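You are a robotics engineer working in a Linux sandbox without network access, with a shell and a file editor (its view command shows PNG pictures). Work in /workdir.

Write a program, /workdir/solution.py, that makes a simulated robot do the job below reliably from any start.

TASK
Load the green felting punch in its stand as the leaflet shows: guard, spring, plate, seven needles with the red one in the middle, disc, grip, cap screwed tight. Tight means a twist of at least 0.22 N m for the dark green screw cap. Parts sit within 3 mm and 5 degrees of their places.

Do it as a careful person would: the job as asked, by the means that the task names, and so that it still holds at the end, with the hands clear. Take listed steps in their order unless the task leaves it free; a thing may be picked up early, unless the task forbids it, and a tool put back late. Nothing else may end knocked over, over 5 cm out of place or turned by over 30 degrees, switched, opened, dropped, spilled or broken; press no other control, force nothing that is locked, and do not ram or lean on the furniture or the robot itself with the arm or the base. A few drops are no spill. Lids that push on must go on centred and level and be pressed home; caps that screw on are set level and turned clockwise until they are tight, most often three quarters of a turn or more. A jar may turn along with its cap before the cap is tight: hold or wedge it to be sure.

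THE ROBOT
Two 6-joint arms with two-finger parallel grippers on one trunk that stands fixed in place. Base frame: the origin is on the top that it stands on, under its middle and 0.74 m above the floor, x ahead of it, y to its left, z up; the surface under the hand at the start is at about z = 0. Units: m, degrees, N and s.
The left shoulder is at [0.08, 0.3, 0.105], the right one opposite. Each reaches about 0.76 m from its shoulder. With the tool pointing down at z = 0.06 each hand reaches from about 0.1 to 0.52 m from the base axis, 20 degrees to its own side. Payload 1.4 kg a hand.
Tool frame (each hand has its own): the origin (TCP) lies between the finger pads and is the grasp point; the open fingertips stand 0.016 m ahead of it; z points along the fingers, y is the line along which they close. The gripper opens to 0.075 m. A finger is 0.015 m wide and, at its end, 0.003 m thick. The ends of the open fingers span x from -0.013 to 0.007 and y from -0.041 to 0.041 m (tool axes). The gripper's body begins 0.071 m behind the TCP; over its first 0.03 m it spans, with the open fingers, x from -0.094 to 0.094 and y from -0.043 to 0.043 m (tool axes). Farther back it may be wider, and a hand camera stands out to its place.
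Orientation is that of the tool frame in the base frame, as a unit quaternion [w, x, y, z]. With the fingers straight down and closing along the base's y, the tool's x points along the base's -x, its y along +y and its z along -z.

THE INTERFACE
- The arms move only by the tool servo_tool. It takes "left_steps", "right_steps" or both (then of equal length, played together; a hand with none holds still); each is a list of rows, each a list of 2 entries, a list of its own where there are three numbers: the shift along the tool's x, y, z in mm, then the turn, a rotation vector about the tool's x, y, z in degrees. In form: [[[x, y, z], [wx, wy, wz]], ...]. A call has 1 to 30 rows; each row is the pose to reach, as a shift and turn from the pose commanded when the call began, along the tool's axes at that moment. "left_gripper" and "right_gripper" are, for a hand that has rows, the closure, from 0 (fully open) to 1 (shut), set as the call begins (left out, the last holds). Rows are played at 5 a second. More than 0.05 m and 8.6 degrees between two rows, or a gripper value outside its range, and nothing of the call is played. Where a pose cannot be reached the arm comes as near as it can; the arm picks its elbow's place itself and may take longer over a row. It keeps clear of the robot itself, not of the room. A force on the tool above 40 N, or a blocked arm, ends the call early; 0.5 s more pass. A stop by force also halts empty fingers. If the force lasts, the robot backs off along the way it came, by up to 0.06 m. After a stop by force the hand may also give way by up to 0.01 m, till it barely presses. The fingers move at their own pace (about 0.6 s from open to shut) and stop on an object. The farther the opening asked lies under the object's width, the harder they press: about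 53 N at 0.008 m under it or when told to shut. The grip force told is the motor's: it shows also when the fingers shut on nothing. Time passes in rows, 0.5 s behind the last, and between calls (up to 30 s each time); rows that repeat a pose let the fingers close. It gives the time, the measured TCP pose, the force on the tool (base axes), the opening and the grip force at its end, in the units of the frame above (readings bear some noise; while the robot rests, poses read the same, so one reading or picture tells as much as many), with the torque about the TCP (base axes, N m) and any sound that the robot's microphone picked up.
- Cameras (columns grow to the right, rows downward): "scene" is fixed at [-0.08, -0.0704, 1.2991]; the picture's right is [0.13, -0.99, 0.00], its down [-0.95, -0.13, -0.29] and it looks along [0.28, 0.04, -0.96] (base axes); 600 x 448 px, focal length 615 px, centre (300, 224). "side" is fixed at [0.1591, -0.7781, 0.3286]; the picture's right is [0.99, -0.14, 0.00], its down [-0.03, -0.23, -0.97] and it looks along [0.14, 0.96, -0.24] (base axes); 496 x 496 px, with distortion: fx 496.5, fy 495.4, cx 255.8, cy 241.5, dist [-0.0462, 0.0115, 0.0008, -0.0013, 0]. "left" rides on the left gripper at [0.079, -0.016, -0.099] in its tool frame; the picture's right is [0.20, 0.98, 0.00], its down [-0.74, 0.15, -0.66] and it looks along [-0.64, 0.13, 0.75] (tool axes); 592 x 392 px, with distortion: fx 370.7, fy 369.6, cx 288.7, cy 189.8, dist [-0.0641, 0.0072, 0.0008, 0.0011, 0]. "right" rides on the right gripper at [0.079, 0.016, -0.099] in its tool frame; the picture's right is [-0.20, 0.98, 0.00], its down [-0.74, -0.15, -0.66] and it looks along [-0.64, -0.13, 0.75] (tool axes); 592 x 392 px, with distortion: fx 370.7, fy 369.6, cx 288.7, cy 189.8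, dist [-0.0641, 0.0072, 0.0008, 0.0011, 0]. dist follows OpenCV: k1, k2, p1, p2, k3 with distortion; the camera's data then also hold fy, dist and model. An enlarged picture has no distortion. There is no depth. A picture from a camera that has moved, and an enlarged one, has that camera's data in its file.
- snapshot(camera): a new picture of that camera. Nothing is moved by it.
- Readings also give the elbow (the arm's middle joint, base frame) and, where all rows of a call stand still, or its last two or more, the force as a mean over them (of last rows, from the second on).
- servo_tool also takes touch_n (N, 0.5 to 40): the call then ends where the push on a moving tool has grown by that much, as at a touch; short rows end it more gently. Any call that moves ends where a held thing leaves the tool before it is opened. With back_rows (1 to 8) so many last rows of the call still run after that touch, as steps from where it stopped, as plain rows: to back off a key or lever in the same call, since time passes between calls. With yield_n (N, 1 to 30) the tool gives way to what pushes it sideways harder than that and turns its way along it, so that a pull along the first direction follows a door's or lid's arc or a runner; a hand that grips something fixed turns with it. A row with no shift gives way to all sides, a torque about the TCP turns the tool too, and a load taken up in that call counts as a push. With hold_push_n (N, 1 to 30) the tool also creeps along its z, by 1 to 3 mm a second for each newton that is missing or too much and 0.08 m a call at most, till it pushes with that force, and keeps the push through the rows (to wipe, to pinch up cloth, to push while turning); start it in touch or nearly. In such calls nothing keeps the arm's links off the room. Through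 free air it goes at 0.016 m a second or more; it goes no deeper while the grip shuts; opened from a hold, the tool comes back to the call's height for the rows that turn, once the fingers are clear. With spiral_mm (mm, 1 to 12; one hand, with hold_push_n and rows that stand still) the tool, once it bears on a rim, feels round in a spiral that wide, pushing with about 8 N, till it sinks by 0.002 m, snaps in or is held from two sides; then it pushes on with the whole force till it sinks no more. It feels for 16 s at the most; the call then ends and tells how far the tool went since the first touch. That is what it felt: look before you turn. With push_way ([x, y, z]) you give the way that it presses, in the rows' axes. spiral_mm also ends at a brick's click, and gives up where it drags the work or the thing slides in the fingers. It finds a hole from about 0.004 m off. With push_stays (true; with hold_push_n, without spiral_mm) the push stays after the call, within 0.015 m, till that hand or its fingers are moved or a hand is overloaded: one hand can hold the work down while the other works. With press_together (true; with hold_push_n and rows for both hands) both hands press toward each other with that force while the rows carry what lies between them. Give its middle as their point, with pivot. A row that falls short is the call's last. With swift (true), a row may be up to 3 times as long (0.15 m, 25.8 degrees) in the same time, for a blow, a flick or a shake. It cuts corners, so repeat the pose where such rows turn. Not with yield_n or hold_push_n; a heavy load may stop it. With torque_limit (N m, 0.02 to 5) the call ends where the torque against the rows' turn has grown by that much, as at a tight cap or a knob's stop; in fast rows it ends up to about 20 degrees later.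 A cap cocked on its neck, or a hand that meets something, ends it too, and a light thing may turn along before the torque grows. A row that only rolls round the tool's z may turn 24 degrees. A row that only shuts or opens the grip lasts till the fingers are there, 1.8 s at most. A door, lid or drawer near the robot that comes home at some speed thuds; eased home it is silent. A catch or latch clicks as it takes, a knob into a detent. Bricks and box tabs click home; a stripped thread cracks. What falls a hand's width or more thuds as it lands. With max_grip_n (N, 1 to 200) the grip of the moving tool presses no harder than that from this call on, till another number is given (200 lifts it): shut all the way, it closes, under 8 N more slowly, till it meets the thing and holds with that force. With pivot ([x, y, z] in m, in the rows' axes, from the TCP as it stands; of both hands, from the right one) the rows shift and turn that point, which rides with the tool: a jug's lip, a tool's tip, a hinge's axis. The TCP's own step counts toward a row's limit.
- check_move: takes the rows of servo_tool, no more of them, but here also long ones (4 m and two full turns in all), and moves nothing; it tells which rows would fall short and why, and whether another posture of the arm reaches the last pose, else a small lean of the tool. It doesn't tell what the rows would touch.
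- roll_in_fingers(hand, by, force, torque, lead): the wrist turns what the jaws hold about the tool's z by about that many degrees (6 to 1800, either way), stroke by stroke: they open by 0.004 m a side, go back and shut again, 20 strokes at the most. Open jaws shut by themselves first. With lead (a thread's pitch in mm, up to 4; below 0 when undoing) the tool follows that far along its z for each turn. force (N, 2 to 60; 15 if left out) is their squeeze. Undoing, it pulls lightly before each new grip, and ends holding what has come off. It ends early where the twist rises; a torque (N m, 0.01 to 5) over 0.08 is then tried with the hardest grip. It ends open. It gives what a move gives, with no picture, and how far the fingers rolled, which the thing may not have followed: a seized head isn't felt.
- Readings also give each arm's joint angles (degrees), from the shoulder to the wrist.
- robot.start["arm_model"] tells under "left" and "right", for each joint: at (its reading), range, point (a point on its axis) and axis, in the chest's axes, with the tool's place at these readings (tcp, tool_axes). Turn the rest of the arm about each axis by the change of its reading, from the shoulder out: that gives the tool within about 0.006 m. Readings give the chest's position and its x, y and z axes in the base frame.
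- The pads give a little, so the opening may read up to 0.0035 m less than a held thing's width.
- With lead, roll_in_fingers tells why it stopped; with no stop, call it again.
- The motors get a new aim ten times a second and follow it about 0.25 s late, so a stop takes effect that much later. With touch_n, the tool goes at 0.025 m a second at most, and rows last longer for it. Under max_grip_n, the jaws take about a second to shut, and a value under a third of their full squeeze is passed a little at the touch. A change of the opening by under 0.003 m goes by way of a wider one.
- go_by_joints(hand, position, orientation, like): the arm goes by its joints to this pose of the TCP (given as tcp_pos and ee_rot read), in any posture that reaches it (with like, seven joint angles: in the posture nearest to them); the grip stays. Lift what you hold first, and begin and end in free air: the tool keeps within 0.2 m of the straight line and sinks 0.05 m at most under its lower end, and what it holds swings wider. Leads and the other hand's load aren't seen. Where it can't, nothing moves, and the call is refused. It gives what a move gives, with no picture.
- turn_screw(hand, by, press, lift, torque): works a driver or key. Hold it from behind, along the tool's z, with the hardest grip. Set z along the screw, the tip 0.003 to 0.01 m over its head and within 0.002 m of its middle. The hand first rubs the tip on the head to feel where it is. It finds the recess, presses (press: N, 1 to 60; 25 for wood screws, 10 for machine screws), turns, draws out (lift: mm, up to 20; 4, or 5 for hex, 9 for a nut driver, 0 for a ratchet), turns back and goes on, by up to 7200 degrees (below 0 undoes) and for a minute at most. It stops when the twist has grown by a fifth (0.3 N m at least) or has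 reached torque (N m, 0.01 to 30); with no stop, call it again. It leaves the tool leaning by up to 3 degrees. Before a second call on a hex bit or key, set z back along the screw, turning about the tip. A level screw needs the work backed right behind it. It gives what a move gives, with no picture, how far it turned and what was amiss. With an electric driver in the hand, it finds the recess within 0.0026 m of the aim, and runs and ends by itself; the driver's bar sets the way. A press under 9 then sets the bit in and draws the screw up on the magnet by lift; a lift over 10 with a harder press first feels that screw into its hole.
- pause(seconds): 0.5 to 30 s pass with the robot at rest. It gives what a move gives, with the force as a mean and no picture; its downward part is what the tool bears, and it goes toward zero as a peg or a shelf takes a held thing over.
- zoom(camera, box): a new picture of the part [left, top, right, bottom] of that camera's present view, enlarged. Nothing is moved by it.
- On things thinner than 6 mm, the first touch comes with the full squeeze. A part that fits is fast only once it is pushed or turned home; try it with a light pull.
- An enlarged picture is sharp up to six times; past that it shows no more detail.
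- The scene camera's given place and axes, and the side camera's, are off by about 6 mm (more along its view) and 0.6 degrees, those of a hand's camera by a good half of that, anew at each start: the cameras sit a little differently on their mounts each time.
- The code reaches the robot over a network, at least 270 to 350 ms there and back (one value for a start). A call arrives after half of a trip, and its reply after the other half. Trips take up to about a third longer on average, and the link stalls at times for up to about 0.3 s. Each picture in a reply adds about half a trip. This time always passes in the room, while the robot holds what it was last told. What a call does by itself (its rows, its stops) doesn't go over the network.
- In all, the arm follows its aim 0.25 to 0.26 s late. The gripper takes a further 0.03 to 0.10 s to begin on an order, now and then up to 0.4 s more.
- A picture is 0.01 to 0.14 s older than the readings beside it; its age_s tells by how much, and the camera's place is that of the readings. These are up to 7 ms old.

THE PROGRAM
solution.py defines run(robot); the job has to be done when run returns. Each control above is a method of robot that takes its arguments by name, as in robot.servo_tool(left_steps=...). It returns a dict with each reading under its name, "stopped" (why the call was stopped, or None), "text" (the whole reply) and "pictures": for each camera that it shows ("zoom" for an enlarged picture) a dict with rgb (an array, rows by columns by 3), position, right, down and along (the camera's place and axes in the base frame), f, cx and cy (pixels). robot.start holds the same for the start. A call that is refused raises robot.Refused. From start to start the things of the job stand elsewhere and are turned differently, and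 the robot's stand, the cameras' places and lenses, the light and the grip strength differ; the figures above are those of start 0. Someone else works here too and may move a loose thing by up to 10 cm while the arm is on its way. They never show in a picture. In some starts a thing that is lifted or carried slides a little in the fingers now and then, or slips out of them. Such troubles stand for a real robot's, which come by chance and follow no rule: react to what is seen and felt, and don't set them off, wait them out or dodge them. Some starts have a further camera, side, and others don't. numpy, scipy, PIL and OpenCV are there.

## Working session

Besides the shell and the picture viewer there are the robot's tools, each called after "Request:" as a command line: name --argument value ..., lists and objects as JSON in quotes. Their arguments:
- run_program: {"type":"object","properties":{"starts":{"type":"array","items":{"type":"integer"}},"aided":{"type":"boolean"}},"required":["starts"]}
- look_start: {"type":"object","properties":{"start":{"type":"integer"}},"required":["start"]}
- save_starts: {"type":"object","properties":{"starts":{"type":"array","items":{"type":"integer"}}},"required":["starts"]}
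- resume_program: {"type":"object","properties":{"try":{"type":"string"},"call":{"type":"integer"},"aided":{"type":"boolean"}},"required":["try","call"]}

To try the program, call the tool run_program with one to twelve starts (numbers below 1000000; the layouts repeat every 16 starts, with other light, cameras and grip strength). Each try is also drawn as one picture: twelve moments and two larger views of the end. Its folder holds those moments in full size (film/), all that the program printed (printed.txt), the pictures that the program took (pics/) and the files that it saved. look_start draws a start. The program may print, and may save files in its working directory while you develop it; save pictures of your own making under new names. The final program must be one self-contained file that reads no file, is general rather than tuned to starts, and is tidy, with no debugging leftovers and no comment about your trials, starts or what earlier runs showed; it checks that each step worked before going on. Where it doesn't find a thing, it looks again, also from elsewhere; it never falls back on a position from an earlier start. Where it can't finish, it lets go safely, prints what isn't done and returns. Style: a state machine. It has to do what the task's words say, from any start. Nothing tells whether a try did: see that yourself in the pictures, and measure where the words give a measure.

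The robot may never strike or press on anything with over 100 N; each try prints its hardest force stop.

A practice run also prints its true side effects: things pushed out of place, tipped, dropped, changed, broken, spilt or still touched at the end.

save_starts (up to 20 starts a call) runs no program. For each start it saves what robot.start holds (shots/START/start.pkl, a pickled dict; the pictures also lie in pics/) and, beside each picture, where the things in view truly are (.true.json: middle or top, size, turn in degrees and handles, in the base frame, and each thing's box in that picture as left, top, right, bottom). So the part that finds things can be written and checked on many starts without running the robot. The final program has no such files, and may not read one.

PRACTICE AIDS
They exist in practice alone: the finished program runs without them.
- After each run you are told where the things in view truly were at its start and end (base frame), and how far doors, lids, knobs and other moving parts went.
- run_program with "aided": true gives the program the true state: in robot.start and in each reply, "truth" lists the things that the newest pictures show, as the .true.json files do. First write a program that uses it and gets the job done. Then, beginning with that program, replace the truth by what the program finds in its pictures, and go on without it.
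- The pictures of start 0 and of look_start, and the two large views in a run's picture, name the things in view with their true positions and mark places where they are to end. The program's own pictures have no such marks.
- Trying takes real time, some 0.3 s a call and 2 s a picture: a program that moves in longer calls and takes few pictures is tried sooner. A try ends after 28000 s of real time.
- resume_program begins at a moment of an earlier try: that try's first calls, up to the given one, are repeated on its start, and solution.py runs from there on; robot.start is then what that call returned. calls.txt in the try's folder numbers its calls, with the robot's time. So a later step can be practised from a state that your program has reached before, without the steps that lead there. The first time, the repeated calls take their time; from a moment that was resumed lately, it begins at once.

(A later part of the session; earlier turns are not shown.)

View /workdir/v/a.png

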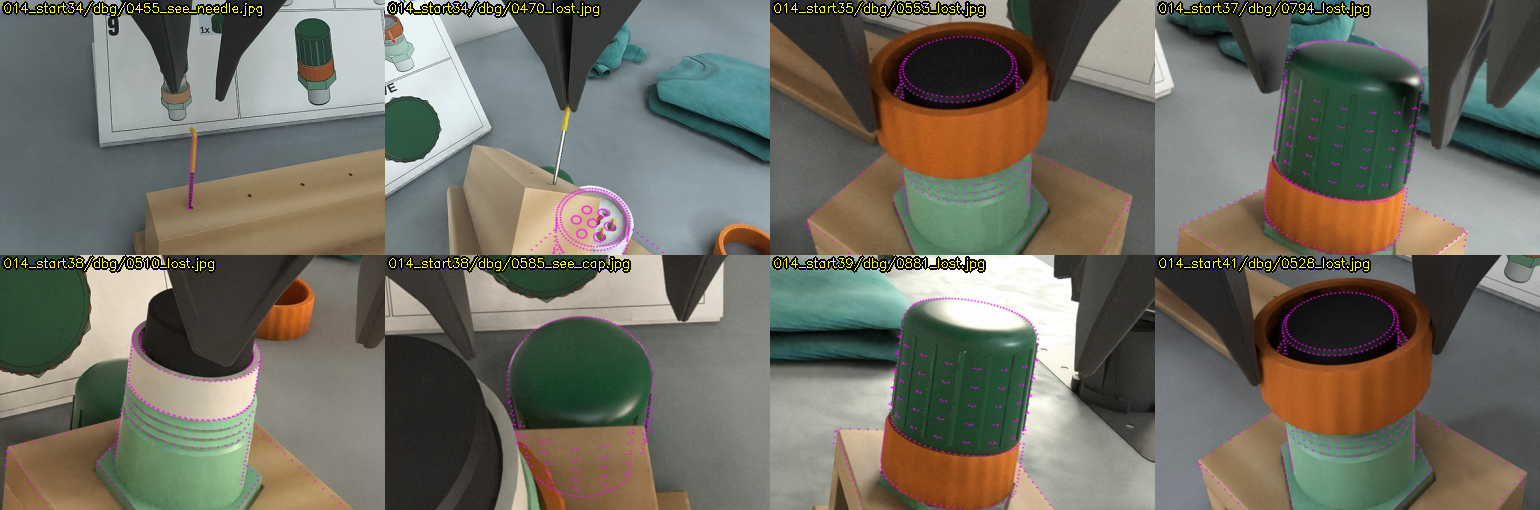

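```bash
cd /workdir && wc -l src/*.py && cat src/job.py
```

```text
  359 src/arm.py
   64 src/dev.py
  657 src/job.py
  156 src/kin.py
  131 src/scene.py
  100 src/shapes.py
  362 src/vis.py
 1829 total


@dataclass(frozen=True)
class Part:
    """A part of the punch. Heights are those of its foot above the table."""

    name: str
    shape: object
    width: float    # between the jaws
    bite: float     # how far the fingertips reach below its top
    stages: tuple   # heights on its way in, each with how well it has to be centred there
    seat: float     # where it rests when it is home
    period: float = 0    # the turn after which it looks the same again, if it is not simply round
    hole: int = 0      # its place among the plate's holes

    @property
    def mouth(self):
        return self.stages[0][0]


NEEDLE_STAGES = ((104, 0.9), (91, 1.2), (70, 1.5))
PARTS = {part.name: part for part in (
    Part("guard", GUARD, 34.0, 5.0, ((96, 1.0), (84, 1.4), (63, 0.4)), 20),
    Part("spring", SPRING, 32.6, 8.0, ((96, 0.8), (78, 0.9)), 55, period=360),
    Part("plate", PLATE, 39.2, 10.0, ((96, 0.6), (80.5, 1.0)), 80, period=60),
    Part("red needle", NEEDLE, 2.0, 12.0, NEEDLE_STAGES, 23),
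    *(Part(f"needle {hole}", NEEDLE, 2.0, 12.0, NEEDLE_STAGES, 23, hole=hole) for hole in range(1, 7)),
    Part("disc", DISC, 32.8, 8.0, ((108.5, 0.45), (102.5, 0.6)), 102),
    Part("grip", GRIP, 50.4, 13.0, ((120, 1.0), (96, 0.5), (84, 1.0), (61, 1.2)), 60),
    Part("cap", CAP, 49.0, 24.0, ((121, 1.2), (108, 0.8), (96, 0.7), (89, 1.0)), 89, period=22.5))}
FINGERTIP = np.array([[5.0, 0.0, 16.7], [-5.8, 0.0, 16.1]])
SLANTS = [(lean, 0) for lean in range(5, 46, 5)]
AWKWARD_SLANTS = list(itertools.product(range(-35, 0, 10), range(-12, 13, 6)))
CRUISE = 58.0
CAP_BITE = 24.0
PITCH = 3.0
RETRIES = 3


def grasp_pose(top, bite, heading, lean, roll=0):
    """The tool pose whose fingertips reach by bite below the top of an upright part, centred on its axis."""
    axes = hand_axes(heading, lean)
    patch = FINGERTIP.mean(0) - np.array([0.17, 0, 0.47]) * bite
    T = pose(axes, np.r_[(top - axes @ patch)[:2], top[2] - bite - (FINGERTIP @ axes[2]).min()])
    return moved(T, np.r_[0, 0, 0, np.cross(axes[:, 1], UP) * np.radians(roll)], top - UP * bite) if roll else T


def drawn_up(T, height):
    """A tool pose lifted by a height in the plane of its jaws."""
    way = UP - T[:3, 1] * T[2, 1]
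    return shifted(T, way / way[2] * height)


def balls_round(shape, T):
    count = int(shape.high / max(2 * shape.radius, 10)) + 1
    centres = line((0, 0, 0), (0, 0, shape.high), count)[0]
    return np.c_[apply(T, centres), np.full(count, np.hypot(shape.radius, shape.high / count / 2))]


class Job:
    """The state machine. Each state is a method that returns the name of the next."""

    def __init__(self, robot):
        self.rig = Rig(robot)
        self.state = "prepare"
        self.places = {}
        self.fitted = {}
        self.needles = None
        self.arm = self.held = self.origin = self.turn = self.stroke = None
        self.turned = 0.0
        self.tight = False

    @property
    def part(self):
        return next((part for part in PARTS.values() if part.name not in self.fitted), None)

    @property
    def source(self):
        """The thing on the table that is needed next."""
        if "barrel" not in self.places:
            return "barrel"
        return "rack" if self.part.shape is NEEDLE else self.part.name

    def blocks(self, without=None):
        """The obstacles on the table."""
        mast = upright(np.mean([arm.errors[6:9] for arm in self.rig.arms], 0) * [1, 1, 0])
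        blocks = [Block(mast, (0, 0), 48, 45), Block(mast, (0, 0), 38, 115),
                  Block(shifted(mast, [-70, 0, 0]), (65, 0), 26, 900)]
        if without is None:
            blocks.append(Block(np.eye(4), (2000, 2000), 0, CRUISE - 20))
        for name, T in self.places.items():
            if name == "barrel":
                blocks += [Block(T, (41, 61), 0, 12), Block(T, (37, 44), 0, 56)]
                blocks += [Block(T, (0, 0), 26, self.stack().high)] if without != name else []
            elif name == "rack":
                blocks += [Block(T, (26, 112), 0, 8), Block(T, (16, 110), 0, 46)]
                blocks += [Block(T, (2, 90), 3, 88)] if without != name else []
            elif name == "leaflet":
                blocks.append(Block(T @ pose(rot([0, 0.42, 0]), [0, 0, 0]) @ upright([30, 0, 0]), (30, 212), 0, 300))
            elif name != without:
                blocks.append(Block(T, (0, 0), PARTS[name].shape.radius, PARTS[name].shape.high))
        return blocks

    def stack(self):
        """What shows of the stand and the punch, in the barrel's frame."""
        parts = [(PARTS[name].shape, T) for name, T in self.fitted.items() if name in ("plate", "disc", "grip", "cap")]
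        return Group([(STAND, np.eye(4)), (BARREL, np.eye(4)), *parts])

    def park(self):
        for arm in self.rig.arms:
            self.rig.travel(arm, arm.rest, self.blocks())

    def prepare(self):
        """Place each hand's camera on its hand by the sight of the open fingers."""
        for arm in self.rig.arms:
            view = self.rig.look(arm, arm.tool()[:3, 3], 40)
            view.T = arm.told_mount
            T, support = find(view, Jaws(arm.opening), np.eye(4), tilt=0.35, spin=0.35, span=12, depths=range(-9, 10, 3))
            note("mount", arm.side, T[:3, 3], support); show("mount", [view], [(Jaws(arm.opening), T)])  #dev
            arm.mount = inv(T) @ arm.told_mount
            self.rig.travel(arm, arm.rest, [Block(np.eye(4), (2000, 2000), 0, 90)])
            self.rig.grip(arm, 0, force=25); note("empty", arm.opening); self.rig.grip(arm, 75)  #dev
        return "survey"

    def vacant(self, point):
        """Whether nothing that is known stands at a point of the table."""
        balls = np.array([[*point, 0.0]])
        behind = "leaflet" in self.places and oblong(*apply(inv(self.places["leaflet"]), point)[:2] - [300, 0], (300, 260))
        return (not behind and all(block.clearance(balls) > 8 for block in self.blocks("table"))
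                and all(np.linalg.norm(point[:2] - arm.kin.base) > 60 for arm in self.rig.arms))

    def spot(self, overview, tiles, close_up):
        """Note the places of the things not yet placed that one camera's views show."""
        for name in ("leaflet", "barrel", "rack", "grip", "cap", "plate", "disc", "guard", "spring"):
            if name in self.places or name in self.fitted:
                continue
            if name == "leaflet":
                T = find_leaflet(overview)
            elif name == "rack":
                T = find_rack(overview)
                T = T if T is None else find_standing(close_up(T, 130), (RACK, RACK_FOOT), T, range(-6, 7, 2))
            else:
                T = find_round(name, tiles, self.vacant)
            if name == "barrel" and T is not None:
                T = find_standing(close_up(T, 90), (STAND, STAND_FOOT, BARREL), T, range(-90, 90, 5))
            if T is not None:
                self.places[name] = T

    def survey(self):
        """Find the things on the table with the scene camera, the arms out of its way."""
        self.park()
        zoom = functools.partial(self.rig.zoom, "scene", camera_pose(self.rig.lenses["scene"]))
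        self.places = {name: T for name, T in self.places.items() if name == "barrel"}
        self.needles = None
        tiles = [zoom([x, y, 0], 165) for x in (60, 330) for y in (-220, 30, 280)]
        self.spot(zoom([250, 30, 0], 450), tiles, lambda T, radius: zoom(apply(T, UP * 40), radius))
        return "calibrate" if "barrel" in self.places else "search"

    def search(self):
        """Look over the table with the hands' cameras for what the scene camera has not shown."""
        rig, wanted = self.rig, self.source
        blocks = [*self.blocks(), Block(np.eye(4), (2000, 2000), 0, 100)]
        for x, y in itertools.product((20, 180, 340), (-240, -80, 80, 240)):
            arm, target = rig.arms[y < 0], np.array([x, y, 0.0])
            with contextlib.suppress(Trouble):
                other = rig.other(arm)
                rig.travel(arm, rig.vantage(arm, [target], lambda b, e, d: abs(e - 68) / 10 + abs(d - 340) / 40,
                                            blocks, rig.bulk(other, other.rest), extent=60), blocks)
                rig.grip(arm, 75)
                view = rig.look(arm, target, 1000)
                self.spot(view, [view], lambda T, radius: view)
                show("search", [view])  #dev
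            if wanted in self.places:
                return "calibrate"
        raise Trouble(f"the {wanted} is nowhere to be seen")

    def calibrate(self):
        """Learn each arm's errors by looking at the barrel from several sides."""
        rig, barrel = self.rig, self.places["barrel"]
        target = apply(barrel, [0, 0, 78])
        for arm in (arm for arm in rig.arms if len(arm.sightings) < 4):
            radial = bearing(target[:2] - arm.kin.base)
            for swerve, slope, far in ((0, 44, 250), (0, 52, 170), (-35, 36, 190), (0, 28, 240), (35, 40, 180)):
                first = not arm.sightings
                q = rig.vantage(arm, [target], lambda b, e, d: abs(b - radial - swerve) / 20 + abs(e - slope) / 10 + abs(d - far) / 40,
                                self.blocks(), rig.bulk(rig.other(arm)), berth=30 if first else 18)
                rig.travel(arm, q, self.blocks())
                view = rig.look(arm, target, 85 if first else 45)
                T, support = find(view, BARREL, barrel, spin=10, span=60 if first else 20, tilts=(-6, 0, 6) if first else (0,),
                                  spins=(-7, 0, 7) if first else (0,), depths=range(-24, 25, 8) if first else range(-8, 9, 4))
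                note("calibrate", arm.side, q, apply(T, [0, 0, 78]) - target, np.degrees(rotvec(T[:3, :3])), support); show("cal", [view], [(BARREL, T)])  #dev
                if support > 0.5:
                    arm.learn(T, barrel, 85, spin=1.0)
            note("errors", arm.side, arm.errors, arm.misfit(arm.errors)[10:].reshape(-1, 6).std(0))  #dev
            if len(arm.sightings) < 4:
                raise Trouble(f"the {arm.side} camera does not find the barrel")
            rig.travel(arm, arm.rest, self.blocks())
        return "choose"

    def choose(self):
        if self.part is None:
            return "tighten"
        if self.source not in self.places:
            return "search"
        if self.part.shape is not NEEDLE:
            return "pick"
        return "read_rack" if self.needles is None else "draw"

    def plan_place(self, arm, part, held):
        """The turn of a held part about the barrel's axis that keeps the hand in line with its arm and in free space."""
        rig, barrel = self.rig, self.places["barrel"]
        other, best = rig.other(arm), (0.0, None)
        bulk, blocks = rig.bulk(other, other.rest), self.blocks("barrel")
        straight = bearing(barrel[:2, 3] - arm.kin.base) - bearing(held[1, :2]) + 90 - bearing(barrel[:2, 0])
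        turns = straight + np.sign(arm.kin.base[1]) * np.array([0, -15, 15, -30, 30, -45, 45])
        if part.shape is PLATE:
            turns = turns + wrap(30 - turns, 60)
        for rank, turn in enumerate(turns):
            postures = [arm.solve(barrel @ upright(UP * height, turn) @ inv(held))
                        for height in (part.mouth + 22, part.stages[-1][0])]
            room = min(15, *(rig.room(arm, q, blocks, part.width + 10, bulk) for q in postures))
            if room - 0.5 * rank > best[0]:
                best = room - 0.5 * rank, turn
            if room >= 15:
                break
        return best[1]

    def plan_grasp(self, part, top, lift, blocks, across, refused):
        """The arm and the way (heading, lean, roll) to take a part: one that can also fit it, if there is any."""
        rig, options, best = self.rig, [], (np.inf,)
        for arm, heading, slant in itertools.product(rig.arms, range(-180, 180, 10), SLANTS + AWKWARD_SLANTS):
            reach, (lean, roll) = top[:2] - arm.kin.base, slant
            cost = abs(lean - 20) / 5 if slant in SLANTS else np.inf if part.shape is NEEDLE else 30 + abs(roll) / 4
            cost += abs(wrap(heading - bearing(reach))) / 30 + max(np.linalg.norm(reach) - 330, 0) / 60
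            cost += 0 if across is None else max(abs(wrap(heading - across, 180)) - 35, 0) / 10
            cost += sum(3 for a, (h, n, r) in refused
                        if a is arm and abs(wrap(h - heading)) <= 20 and abs(n - lean) <= 5 and r == roll)
            options.append((cost, arm, (heading, *slant)))
        for cost, arm, way in sorted(options, key=lambda option: option[0]):
            if cost >= best[0]:
                break
            T, other = grasp_pose(top, part.bite, *way), rig.other(arm)
            postures = [arm.solve(drawn_up(T, height)) for height in (0, lift)]
            if min(map(arm.kin.margin, postures)) < 4:
                continue
            room = min(rig.room(arm, q, blocks, part.width + 12, rig.bulk(other, other.rest)) for q in postures)
            cost += 0.1 * max(10 - room, 0) ** 2
            held = inv(T) @ upright(top - UP * part.shape.high)
            if room > 0 and cost < best[0] and (way[1:] not in SLANTS or self.plan_place(arm, part, held) is not None):
                best = cost, arm, way
        if len(best) == 1:
            raise Trouble(f"no hand can take the {part.name}")
        note("grasp plan", part.name, best[0], best[1].side, best[2])  #dev
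        return best[1:]

    def approach(self, part, top, lift, blocks, across=None):
        """Bring an open hand over a part. Returns the way to take it."""
        rig, refused = self.rig, []
        for _ in range(8):
            arm, way = self.plan_grasp(part, top, lift, blocks, across, refused)
            grasp, other = grasp_pose(top, part.bite, *way), rig.other(arm)
            hover = drawn_up(grasp, part.bite + max(20, CRUISE - top[2]))
            postures = [arm.solve(T) for T in (hover, grasp, drawn_up(grasp, lift))]
            if min(gap(rig.bulk(arm, q)[:-len(LIMBS) + 1], rig.bulk(other)) for q in postures) < 30:
                rig.travel(other, other.rest, self.blocks())
            rig.grip(arm, part.width + 12)
            self.arm = arm
            if rig.try_travel(arm, postures[0], self.blocks()):
                if rig.allowed(arm, [*postures, arm.solve(drawn_up(grasp, -4))]):
                    return way
            refused.append((arm, way))
        raise Trouble(f"the robot is in its own way at the {part.name}")

    def take(self, part, T, way, lift):
        """Close the hand on a part that stands at T, and lift it."""
        rig, arm, shape = self.rig, self.arm, part.shape
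        grasp = grasp_pose(apply(T, [0, 0, shape.high]), part.bite, *way)
        over = drawn_up(grasp, part.bite + 5)
        rig.line(arm, over, pace=6)
        rig.trim(arm, over, FINGERTIP[0], within=1.5)
< truncated lines 290-409 >
... HOLES[self.part.hole]) * [1, 1, 0] if self.part.hole else 0
        return self.places["barrel"] @ upright(aside + UP * height, self.turn)

    def watch(self, target, postures):
        """The posture in which the other hand's camera sees a target from the side, clear of the working arm."""
        rig, arm = self.rig, self.arm
        other, bulk = rig.other(arm), np.vstack([rig.bulk(arm, q) for q in postures])
        own = bearing(target - (arm.tool(postures[0]) @ arm.mount)[:3, 3])
        if other.opening < 70:
            rig.grip(other, 75)
        sight = target - (other.tool() @ other.mount)[:3, 3]
        if (abs(wrap(bearing(sight) - own, 180)) > 55 and np.linalg.norm(sight) < 240
                and rig.sees(other, other.q, target, 28, bulk) and rig.room(other, other.q, (), other=bulk) > 5):
            return other.q + other.slack
        return rig.vantage(other, [target], lambda b, e, d: abs(abs(wrap(b - own)) - 90) / 20 + abs(e - 30) / 12 + d / 80,
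                           self.blocks(), bulk, extent=38)

    def carry(self):
        """Bring the part over its place, and the other hand's camera beside it."""
        rig, arm, part = self.rig, self.arm, self.part
        load, arm.load = arm.load, arm.load[:0]
        self.turn = self.plan_place(arm, part, self.held)
        arm.load = load
        if self.turn is None:
            raise Trouble(f"the {part.name} cannot be held over the barrel")
        postures = [arm.solve(self.goal(height) @ inv(self.held)) for height in (part.mouth + 17, part.stages[-1][0])]
        other, watch = rig.other(arm), self.watch(self.goal(part.mouth + part.shape.high / 5)[:3, 3], postures)
        if rig.room(other, watch, ()) < 12:
            if rig.room(arm, postures[0], ()) < 5:
                rig.travel(other, other.rest, self.blocks())
            rig.travel(arm, postures[0], self.blocks())
        rig.travel(other, watch, self.blocks())
        rig.travel(arm, postures[0], self.blocks())
        rig.travel(other, watch, self.blocks())
        return "insert"

    def barrel_views(self, low, high, others=()):
        """Both hands' views of the punch between two heights; the arms' errors are set right by it."""
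        barrel, stack, views = self.places["barrel"], self.stack(), []
        others = [*others, *((Jaws(each.opening), each.tool()) for each in self.rig.arms)]
        for arm in (self.arm, self.rig.other(self.arm)):
            view = self.rig.look(arm, apply(barrel, [0, 0, (low + high) / 2]), max((high - low) / 2 + 8, 38))
            T, support = find(view, stack, barrel, others, tilt=0.1, spin=0.1, span=8, depths=(0,))
            if support > 0.4 and self.part and self.part.shape in (NEEDLE, DISC):
                T = fit([view], PLATE, T @ self.fitted["plate"], [*others, (BARREL, T)], tilt=0.1, spin=5.0, reaches=(0.7, 0.35, 0.15))[0]
                if arm is self.arm:
                    self.fitted["plate"] = upright(UP * PARTS["plate"].seat, bearing((inv(barrel) @ T)[:2, 0]))
                T = T @ inv(self.fitted["plate"])
            shift = apply(barrel, [0, 0, 95]) - apply(T, [0, 0, 95])
            note("  register", arm.side, shift, support)  #dev
            if support < 0.4:
                show("lost", [view], [(stack, T)], others)  #dev
                raise Trouble(f"the {arm.side} camera does not find the barrel")
            arm.errors[6:9] += shift
            view.T = shifted(view.T, shift)
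            views.append(view)
        return views

    def measure(self):
        """See where the held part is. Returns its pose."""
        arm, part, shape = self.arm, self.part, self.part.shape
        guess = arm.tool() @ self.held
        top = apply(guess, [0, 0, shape.high - (part.bite if shape is NEEDLE else 0)])[2]
        views = self.barrel_views(70, top, [(shape, guess)])
        guess = arm.tool() @ self.held
        others = [(self.stack(), self.places["barrel"]), (Jaws(part.width), arm.tool())]
        if shape is NEEDLE:
            T, support = find_needle(views, guess, max(2, 106 - guess[2, 3]), shape.high - part.bite - 1)
        else:
            T, support = find_in_pair(views, shape, guess, others, tilt=3, spin=0.01 + part.period, span=8, keep=2)
        note("measure", part.name, "foot", (T - self.goal(0))[:3, 3], "tilt", np.degrees(T[:2, 2]), "change", (T - guess)[:3, 3], np.array(support), true_place(part, self)); show("measure " + part.name, views, [(shape, T), others[0]], others)  #dev
        if min(support) < 0.25:
            raise Trouble(f"the {part.name} is not seen in the hand")
        self.held = inv(arm.tool()) @ T
        if not part.period:
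            self.held = self.held @ upright([0, 0, 0], -bearing((inv(guess) @ T)[:2, 0]))
        return T

    def centre(self, height, within):
        """Centre the held part over its place, its foot at about a height. Returns the true height."""
        arm, part = self.arm, self.part
        outside = height == part.mouth
        point = UP * min(part.mouth - height, part.shape.high) * (part.shape in (GUARD, SPRING, NEEDLE))
        for attempt in range(6):
            if attempt or outside:
                self.rig.trim(arm, self.goal(height) @ inv(self.held), apply(self.held, point), within=0.8 * within)
            T = self.measure()
            if T[2, 3] > height + 5 and not outside:
                raise Trouble(f"the {part.name} does not go in")
            slack = 1 + 0.25 * max(attempt - 1, 0)
            if np.linalg.norm((apply(T, point) - self.goal(0)[:3, 3])[:2]) < within * slack and tilt_of(T) < 2 * slack:
                return T[2, 3]
            height = height if outside else T[2, 3]
        raise Trouble(f"the {part.name} does not come to the middle")

    def insert(self):
        """Lower the part into its place stage by stage, centring it at each, and let it go."""
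        rig, arm, part = self.rig, self.arm, self.part
        self.measure()
        rig.line(arm, self.goal(part.mouth + 0.5) @ inv(self.held), pace=3)
        now = part.mouth
        for height, within in part.stages:
            if height < part.mouth:
                rig.line(arm, raised(arm.tool(), height - now), pace=max(2.0, (now - height) / 8), free=False)
                note("lowered", (arm.tool() @ self.held - self.goal(0))[:3, 3], arm.force)  #dev
            now = self.centre(height, within)
            if now > height + 5:
                raise Trouble(f"the {part.name} does not go in")
        self.let_go(max(self.stack().high, now + part.shape.high, part.seat + part.shape.high) + 12)
        return "check"

    def check(self):
        """See that the part sits in its place."""
        rig, arm, part, barrel = self.rig, self.arm, self.part, self.places["barrel"]
        T = seat = self.goal(part.seat)
        if part.shape is GUARD:
            target = apply(barrel, UP * 75)
            radial = bearing(target[:2] - arm.kin.base)
            rig.travel(arm, rig.vantage(arm, [target], lambda b, e, d: abs(b - radial) / 30 + abs(e - 68) / 4 + d / 80,
                                        self.blocks(), rig.bulk(rig.other(arm))), self.blocks())
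        views = self.barrel_views(65, max(part.seat + part.shape.high, 110), [(part.shape, seat)])
        if part.shape is NEEDLE:
            support = [warmth(view.sample(view.project(apply(seat, HEAD)))).max() for view in views]
            seated = min(support) > 0.25
        else:
            T, support = find_in_pair(views[:1] * 2 if part.shape is GUARD else views, part.shape, seat, [(BARREL, barrel)],
                                      tilt=3, spin=0.01 + part.period, span=4, keep=2,
                                      spins=(-6, -3, 0, 3, 6) if part.period else (0,))
            seated = max(support) > 0.3 and abs(T[2, 3] - part.seat) < 2.5 and tilt_of(T) < 5
        note("placed", part.name, seated, (T - self.goal(0))[:3, 3], tilt_of(T), apart(T, seat)[1], np.array(support).ravel(), true_place(part, self)); show("placed " + part.name, views, [(part.shape, T)], [(BARREL, barrel)])  #dev
        self.fitted[part.name] = upright((inv(barrel) @ seat)[:3, 3], bearing((inv(barrel) @ T)[:2, 0]))
        return "choose"

    def plan_strokes(self, top):
        """The arm, lean and headings of the best clockwise stroke round the cap."""
        rig, options, blocks = self.rig, [], self.blocks("barrel")
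        for arm, lean in itertools.product(rig.arms, range(0, 31, 5)):
            other, stroke = rig.other(arm), []
            bulk, radial = rig.bulk(other, other.rest), bearing(top[:2] - arm.kin.base)
            for heading in radial + np.arange(90, -91, -10):
                postures = [arm.solve(grasp_pose(top, bite, heading, lean)) for bite in (CAP_BITE + 5, -18)]
                free = min(rig.room(arm, q, blocks, 65, bulk) for q in postures) > 15
                stroke = [*stroke[-10:], heading] if free else []
                if stroke:
                    options.append((len(stroke) - lean / 10 - abs(np.mean(stroke) - radial) / 100, arm, lean, stroke))
        return max(options, key=lambda option: option[0])[1:]

    def round_cap(self, heading, bite=CAP_BITE):
        """The tool pose round the cap for a heading."""
        top = apply(self.places["barrel"] @ self.fitted["cap"], UP * CAP.high)
        return grasp_pose(top, bite, heading, self.stroke[0])

    def see_cap(self):
        """Measure how far down the cap has got. Returns its pose."""
        barrel = self.places["barrel"]
        views = self.barrel_views(60, 135)
        others = [(GRIP, barrel @ upright(UP * PARTS["grip"].seat)), (Jaws(self.arm.opening), self.arm.tool())]
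        T, support = find_in_pair(views, CAP, barrel @ self.fitted["cap"], others, tilt=3, spin=22.5, span=4, keep=2,
                                  spins=np.arange(0, 22.5, 2.8))
        note("cap", (T - barrel)[:3, 3], tilt_of(T), wrap(bearing(T[:2, 0]), 22.5), np.array(support), true_place(PARTS["cap"], self), [(t["yaw"], t["tilt"]) for t in DEV["last"].get("truth", []) if t["name"] in (NAMES["cap"], NAMES["barrel"])]); show("cap", views, [(CAP, T)], others)  #dev
        if min(support) < 0.25:
            raise Trouble("the cap is not seen on the barrel")
        self.fitted["cap"] = upright(UP * T[2, 3], bearing((inv(barrel) @ T)[:2, 0]))
        return T

    def tighten(self):
        """Bring an open hand round the cap, and the other hand's camera beside it."""
        rig = self.rig
        top = apply(self.places["barrel"] @ self.fitted["cap"], UP * CAP.high)
        self.arm, *self.stroke = self.plan_strokes(top)
        arm, other, headings = self.arm, rig.other(self.arm), self.stroke[1]
        note("strokes", arm.side, self.stroke[0], headings[0], headings[-1], EXP)  #dev
        postures = [arm.solve(self.round_cap(heading, bite)) for bite in (-15, CAP_BITE) for heading in headings]
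        bulk = np.vstack([rig.bulk(arm, q) for q in postures])
        watch = rig.vantage(other, [top - UP * 35], lambda b, e, d: abs(e - 22) / 10 + d / 80, self.blocks(), bulk)
        rig.travel(other, watch, self.blocks())
        rig.grip(arm, 65)
        rig.travel(arm, postures[0], self.blocks())
        rig.travel(other, watch, self.blocks())
        self.see_cap()
        rig.line(arm, self.round_cap(headings[0]), pace=5)
        return "screw"

    def screw(self):
        """Turn the cap clockwise by one stroke, or until the twist shows that it is tight."""
        rig, arm, (_, (first, *_, last)) = self.rig, self.arm, self.stroke
        rig.take_hold(arm)
        rig.trim(arm, self.round_cap(first), np.zeros(3), within=0.8)
        rig.grip(arm, 0, force=EXP["force"])
        heading, near = first, self.turned > 650
        step, rows = (EXP["step"], EXP["rows"]) if near else (4, 25)
        while heading > last + 1 and not self.tight:
            headings = np.maximum(np.arange(heading, last + 0.1, -step) - step, last)[:rows]
            stopped = rig.follow(arm, [arm.solve(self.round_cap(h, CAP_BITE + 1 + (first - h) * PITCH / 360)) for h in headings], free=False, **EXP["opt"])
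            heading = first + wrap(bearing(arm.tool()[:2, 1]) - 90 - first) if stopped else headings[-1]
            note(" turned", round(self.turned + first - bearing(arm.tool()[:2, 1]) + 90, 1), "lead", (arm.command - arm.q)[5], "F", arm.force, "M", arm.moment, DEV["last"].get(arm.side + "_grasp_force"), stopped)  #dev
            self.tight = arm.moment[2] > EXP["tight"] or bool(stopped)
        self.turned += first - heading
        self.fitted["cap"] = self.fitted["cap"] @ upright(UP * (heading - first) * PITCH / 360, heading - first)
        rig.grip(arm, 65)
        if self.tight or self.turned > 1500:
            return "prove"
        rig.follow(arm, [arm.solve(self.round_cap(h)) for h in np.linspace(heading, first, 16)])
        self.see_cap()
        return "screw"

    def prove(self):
        """See that the cap has become tight level and at the end of its thread."""
        self.rig.line(self.arm, raised(self.arm.tool(), CAP_BITE + 15))
        self.see_cap()
        return "clear"

    def holding(self):
        return self.arm is not None and len(self.arm.load) > 0 and abs(self.arm.opening - self.part.width + 1) < 3

    def recover(self):
        """Lift the hand clear after a trouble; go on with what it still holds, or else look afresh."""
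        rig, arm = self.rig, self.arm
        if arm is not None:
            if not self.holding():
                arm.load = arm.load[:0]
                rig.grip(arm, arm.opening + 10)
            for _ in range(12):
                if min(block.clearance(arm.hand(arm.tool())) for block in self.blocks()) > 8:
                    break
                rig.line(arm, raised(arm.tool(), 15), pace=4, free=False)
        return "carry" if self.holding() else "survey"

    def give_up(self):
        """Put back what the hand holds."""
        rig, arm = self.rig, self.arm
        if self.holding():
            rig.travel(arm, arm.solve(raised(self.origin, 90)), self.blocks())
            rig.line(arm, self.origin, pace=4, free=False)
            self.let_go(CRUISE + self.part.shape.high)
        return "clear"

    def clear(self):
        self.park()
        return None


def run(robot):
    job, troubles = Job(robot), collections.Counter()
    job = resumed(job, robot)  #dev
    while job.state:
        if checkpoint(job): break  #dev
        try:
            state, job.state = job.state, getattr(job, job.state)()
            if state == "recover" and troubles[job.part] > RETRIES:
                job.state = "give_up"
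        except (Trouble, robot.Refused) as trouble:
            note("TROUBLE", job.state, trouble)  #dev
            troubles[job.part] += 1
            job.state = "recover" if troubles[job.part] < RETRIES + 3 else None
    left = [name for name in PARTS if name not in job.fitted] + ["tightening the cap"] * (not job.tight)
    if left:
        print("Not done:", ", ".join(left))
```

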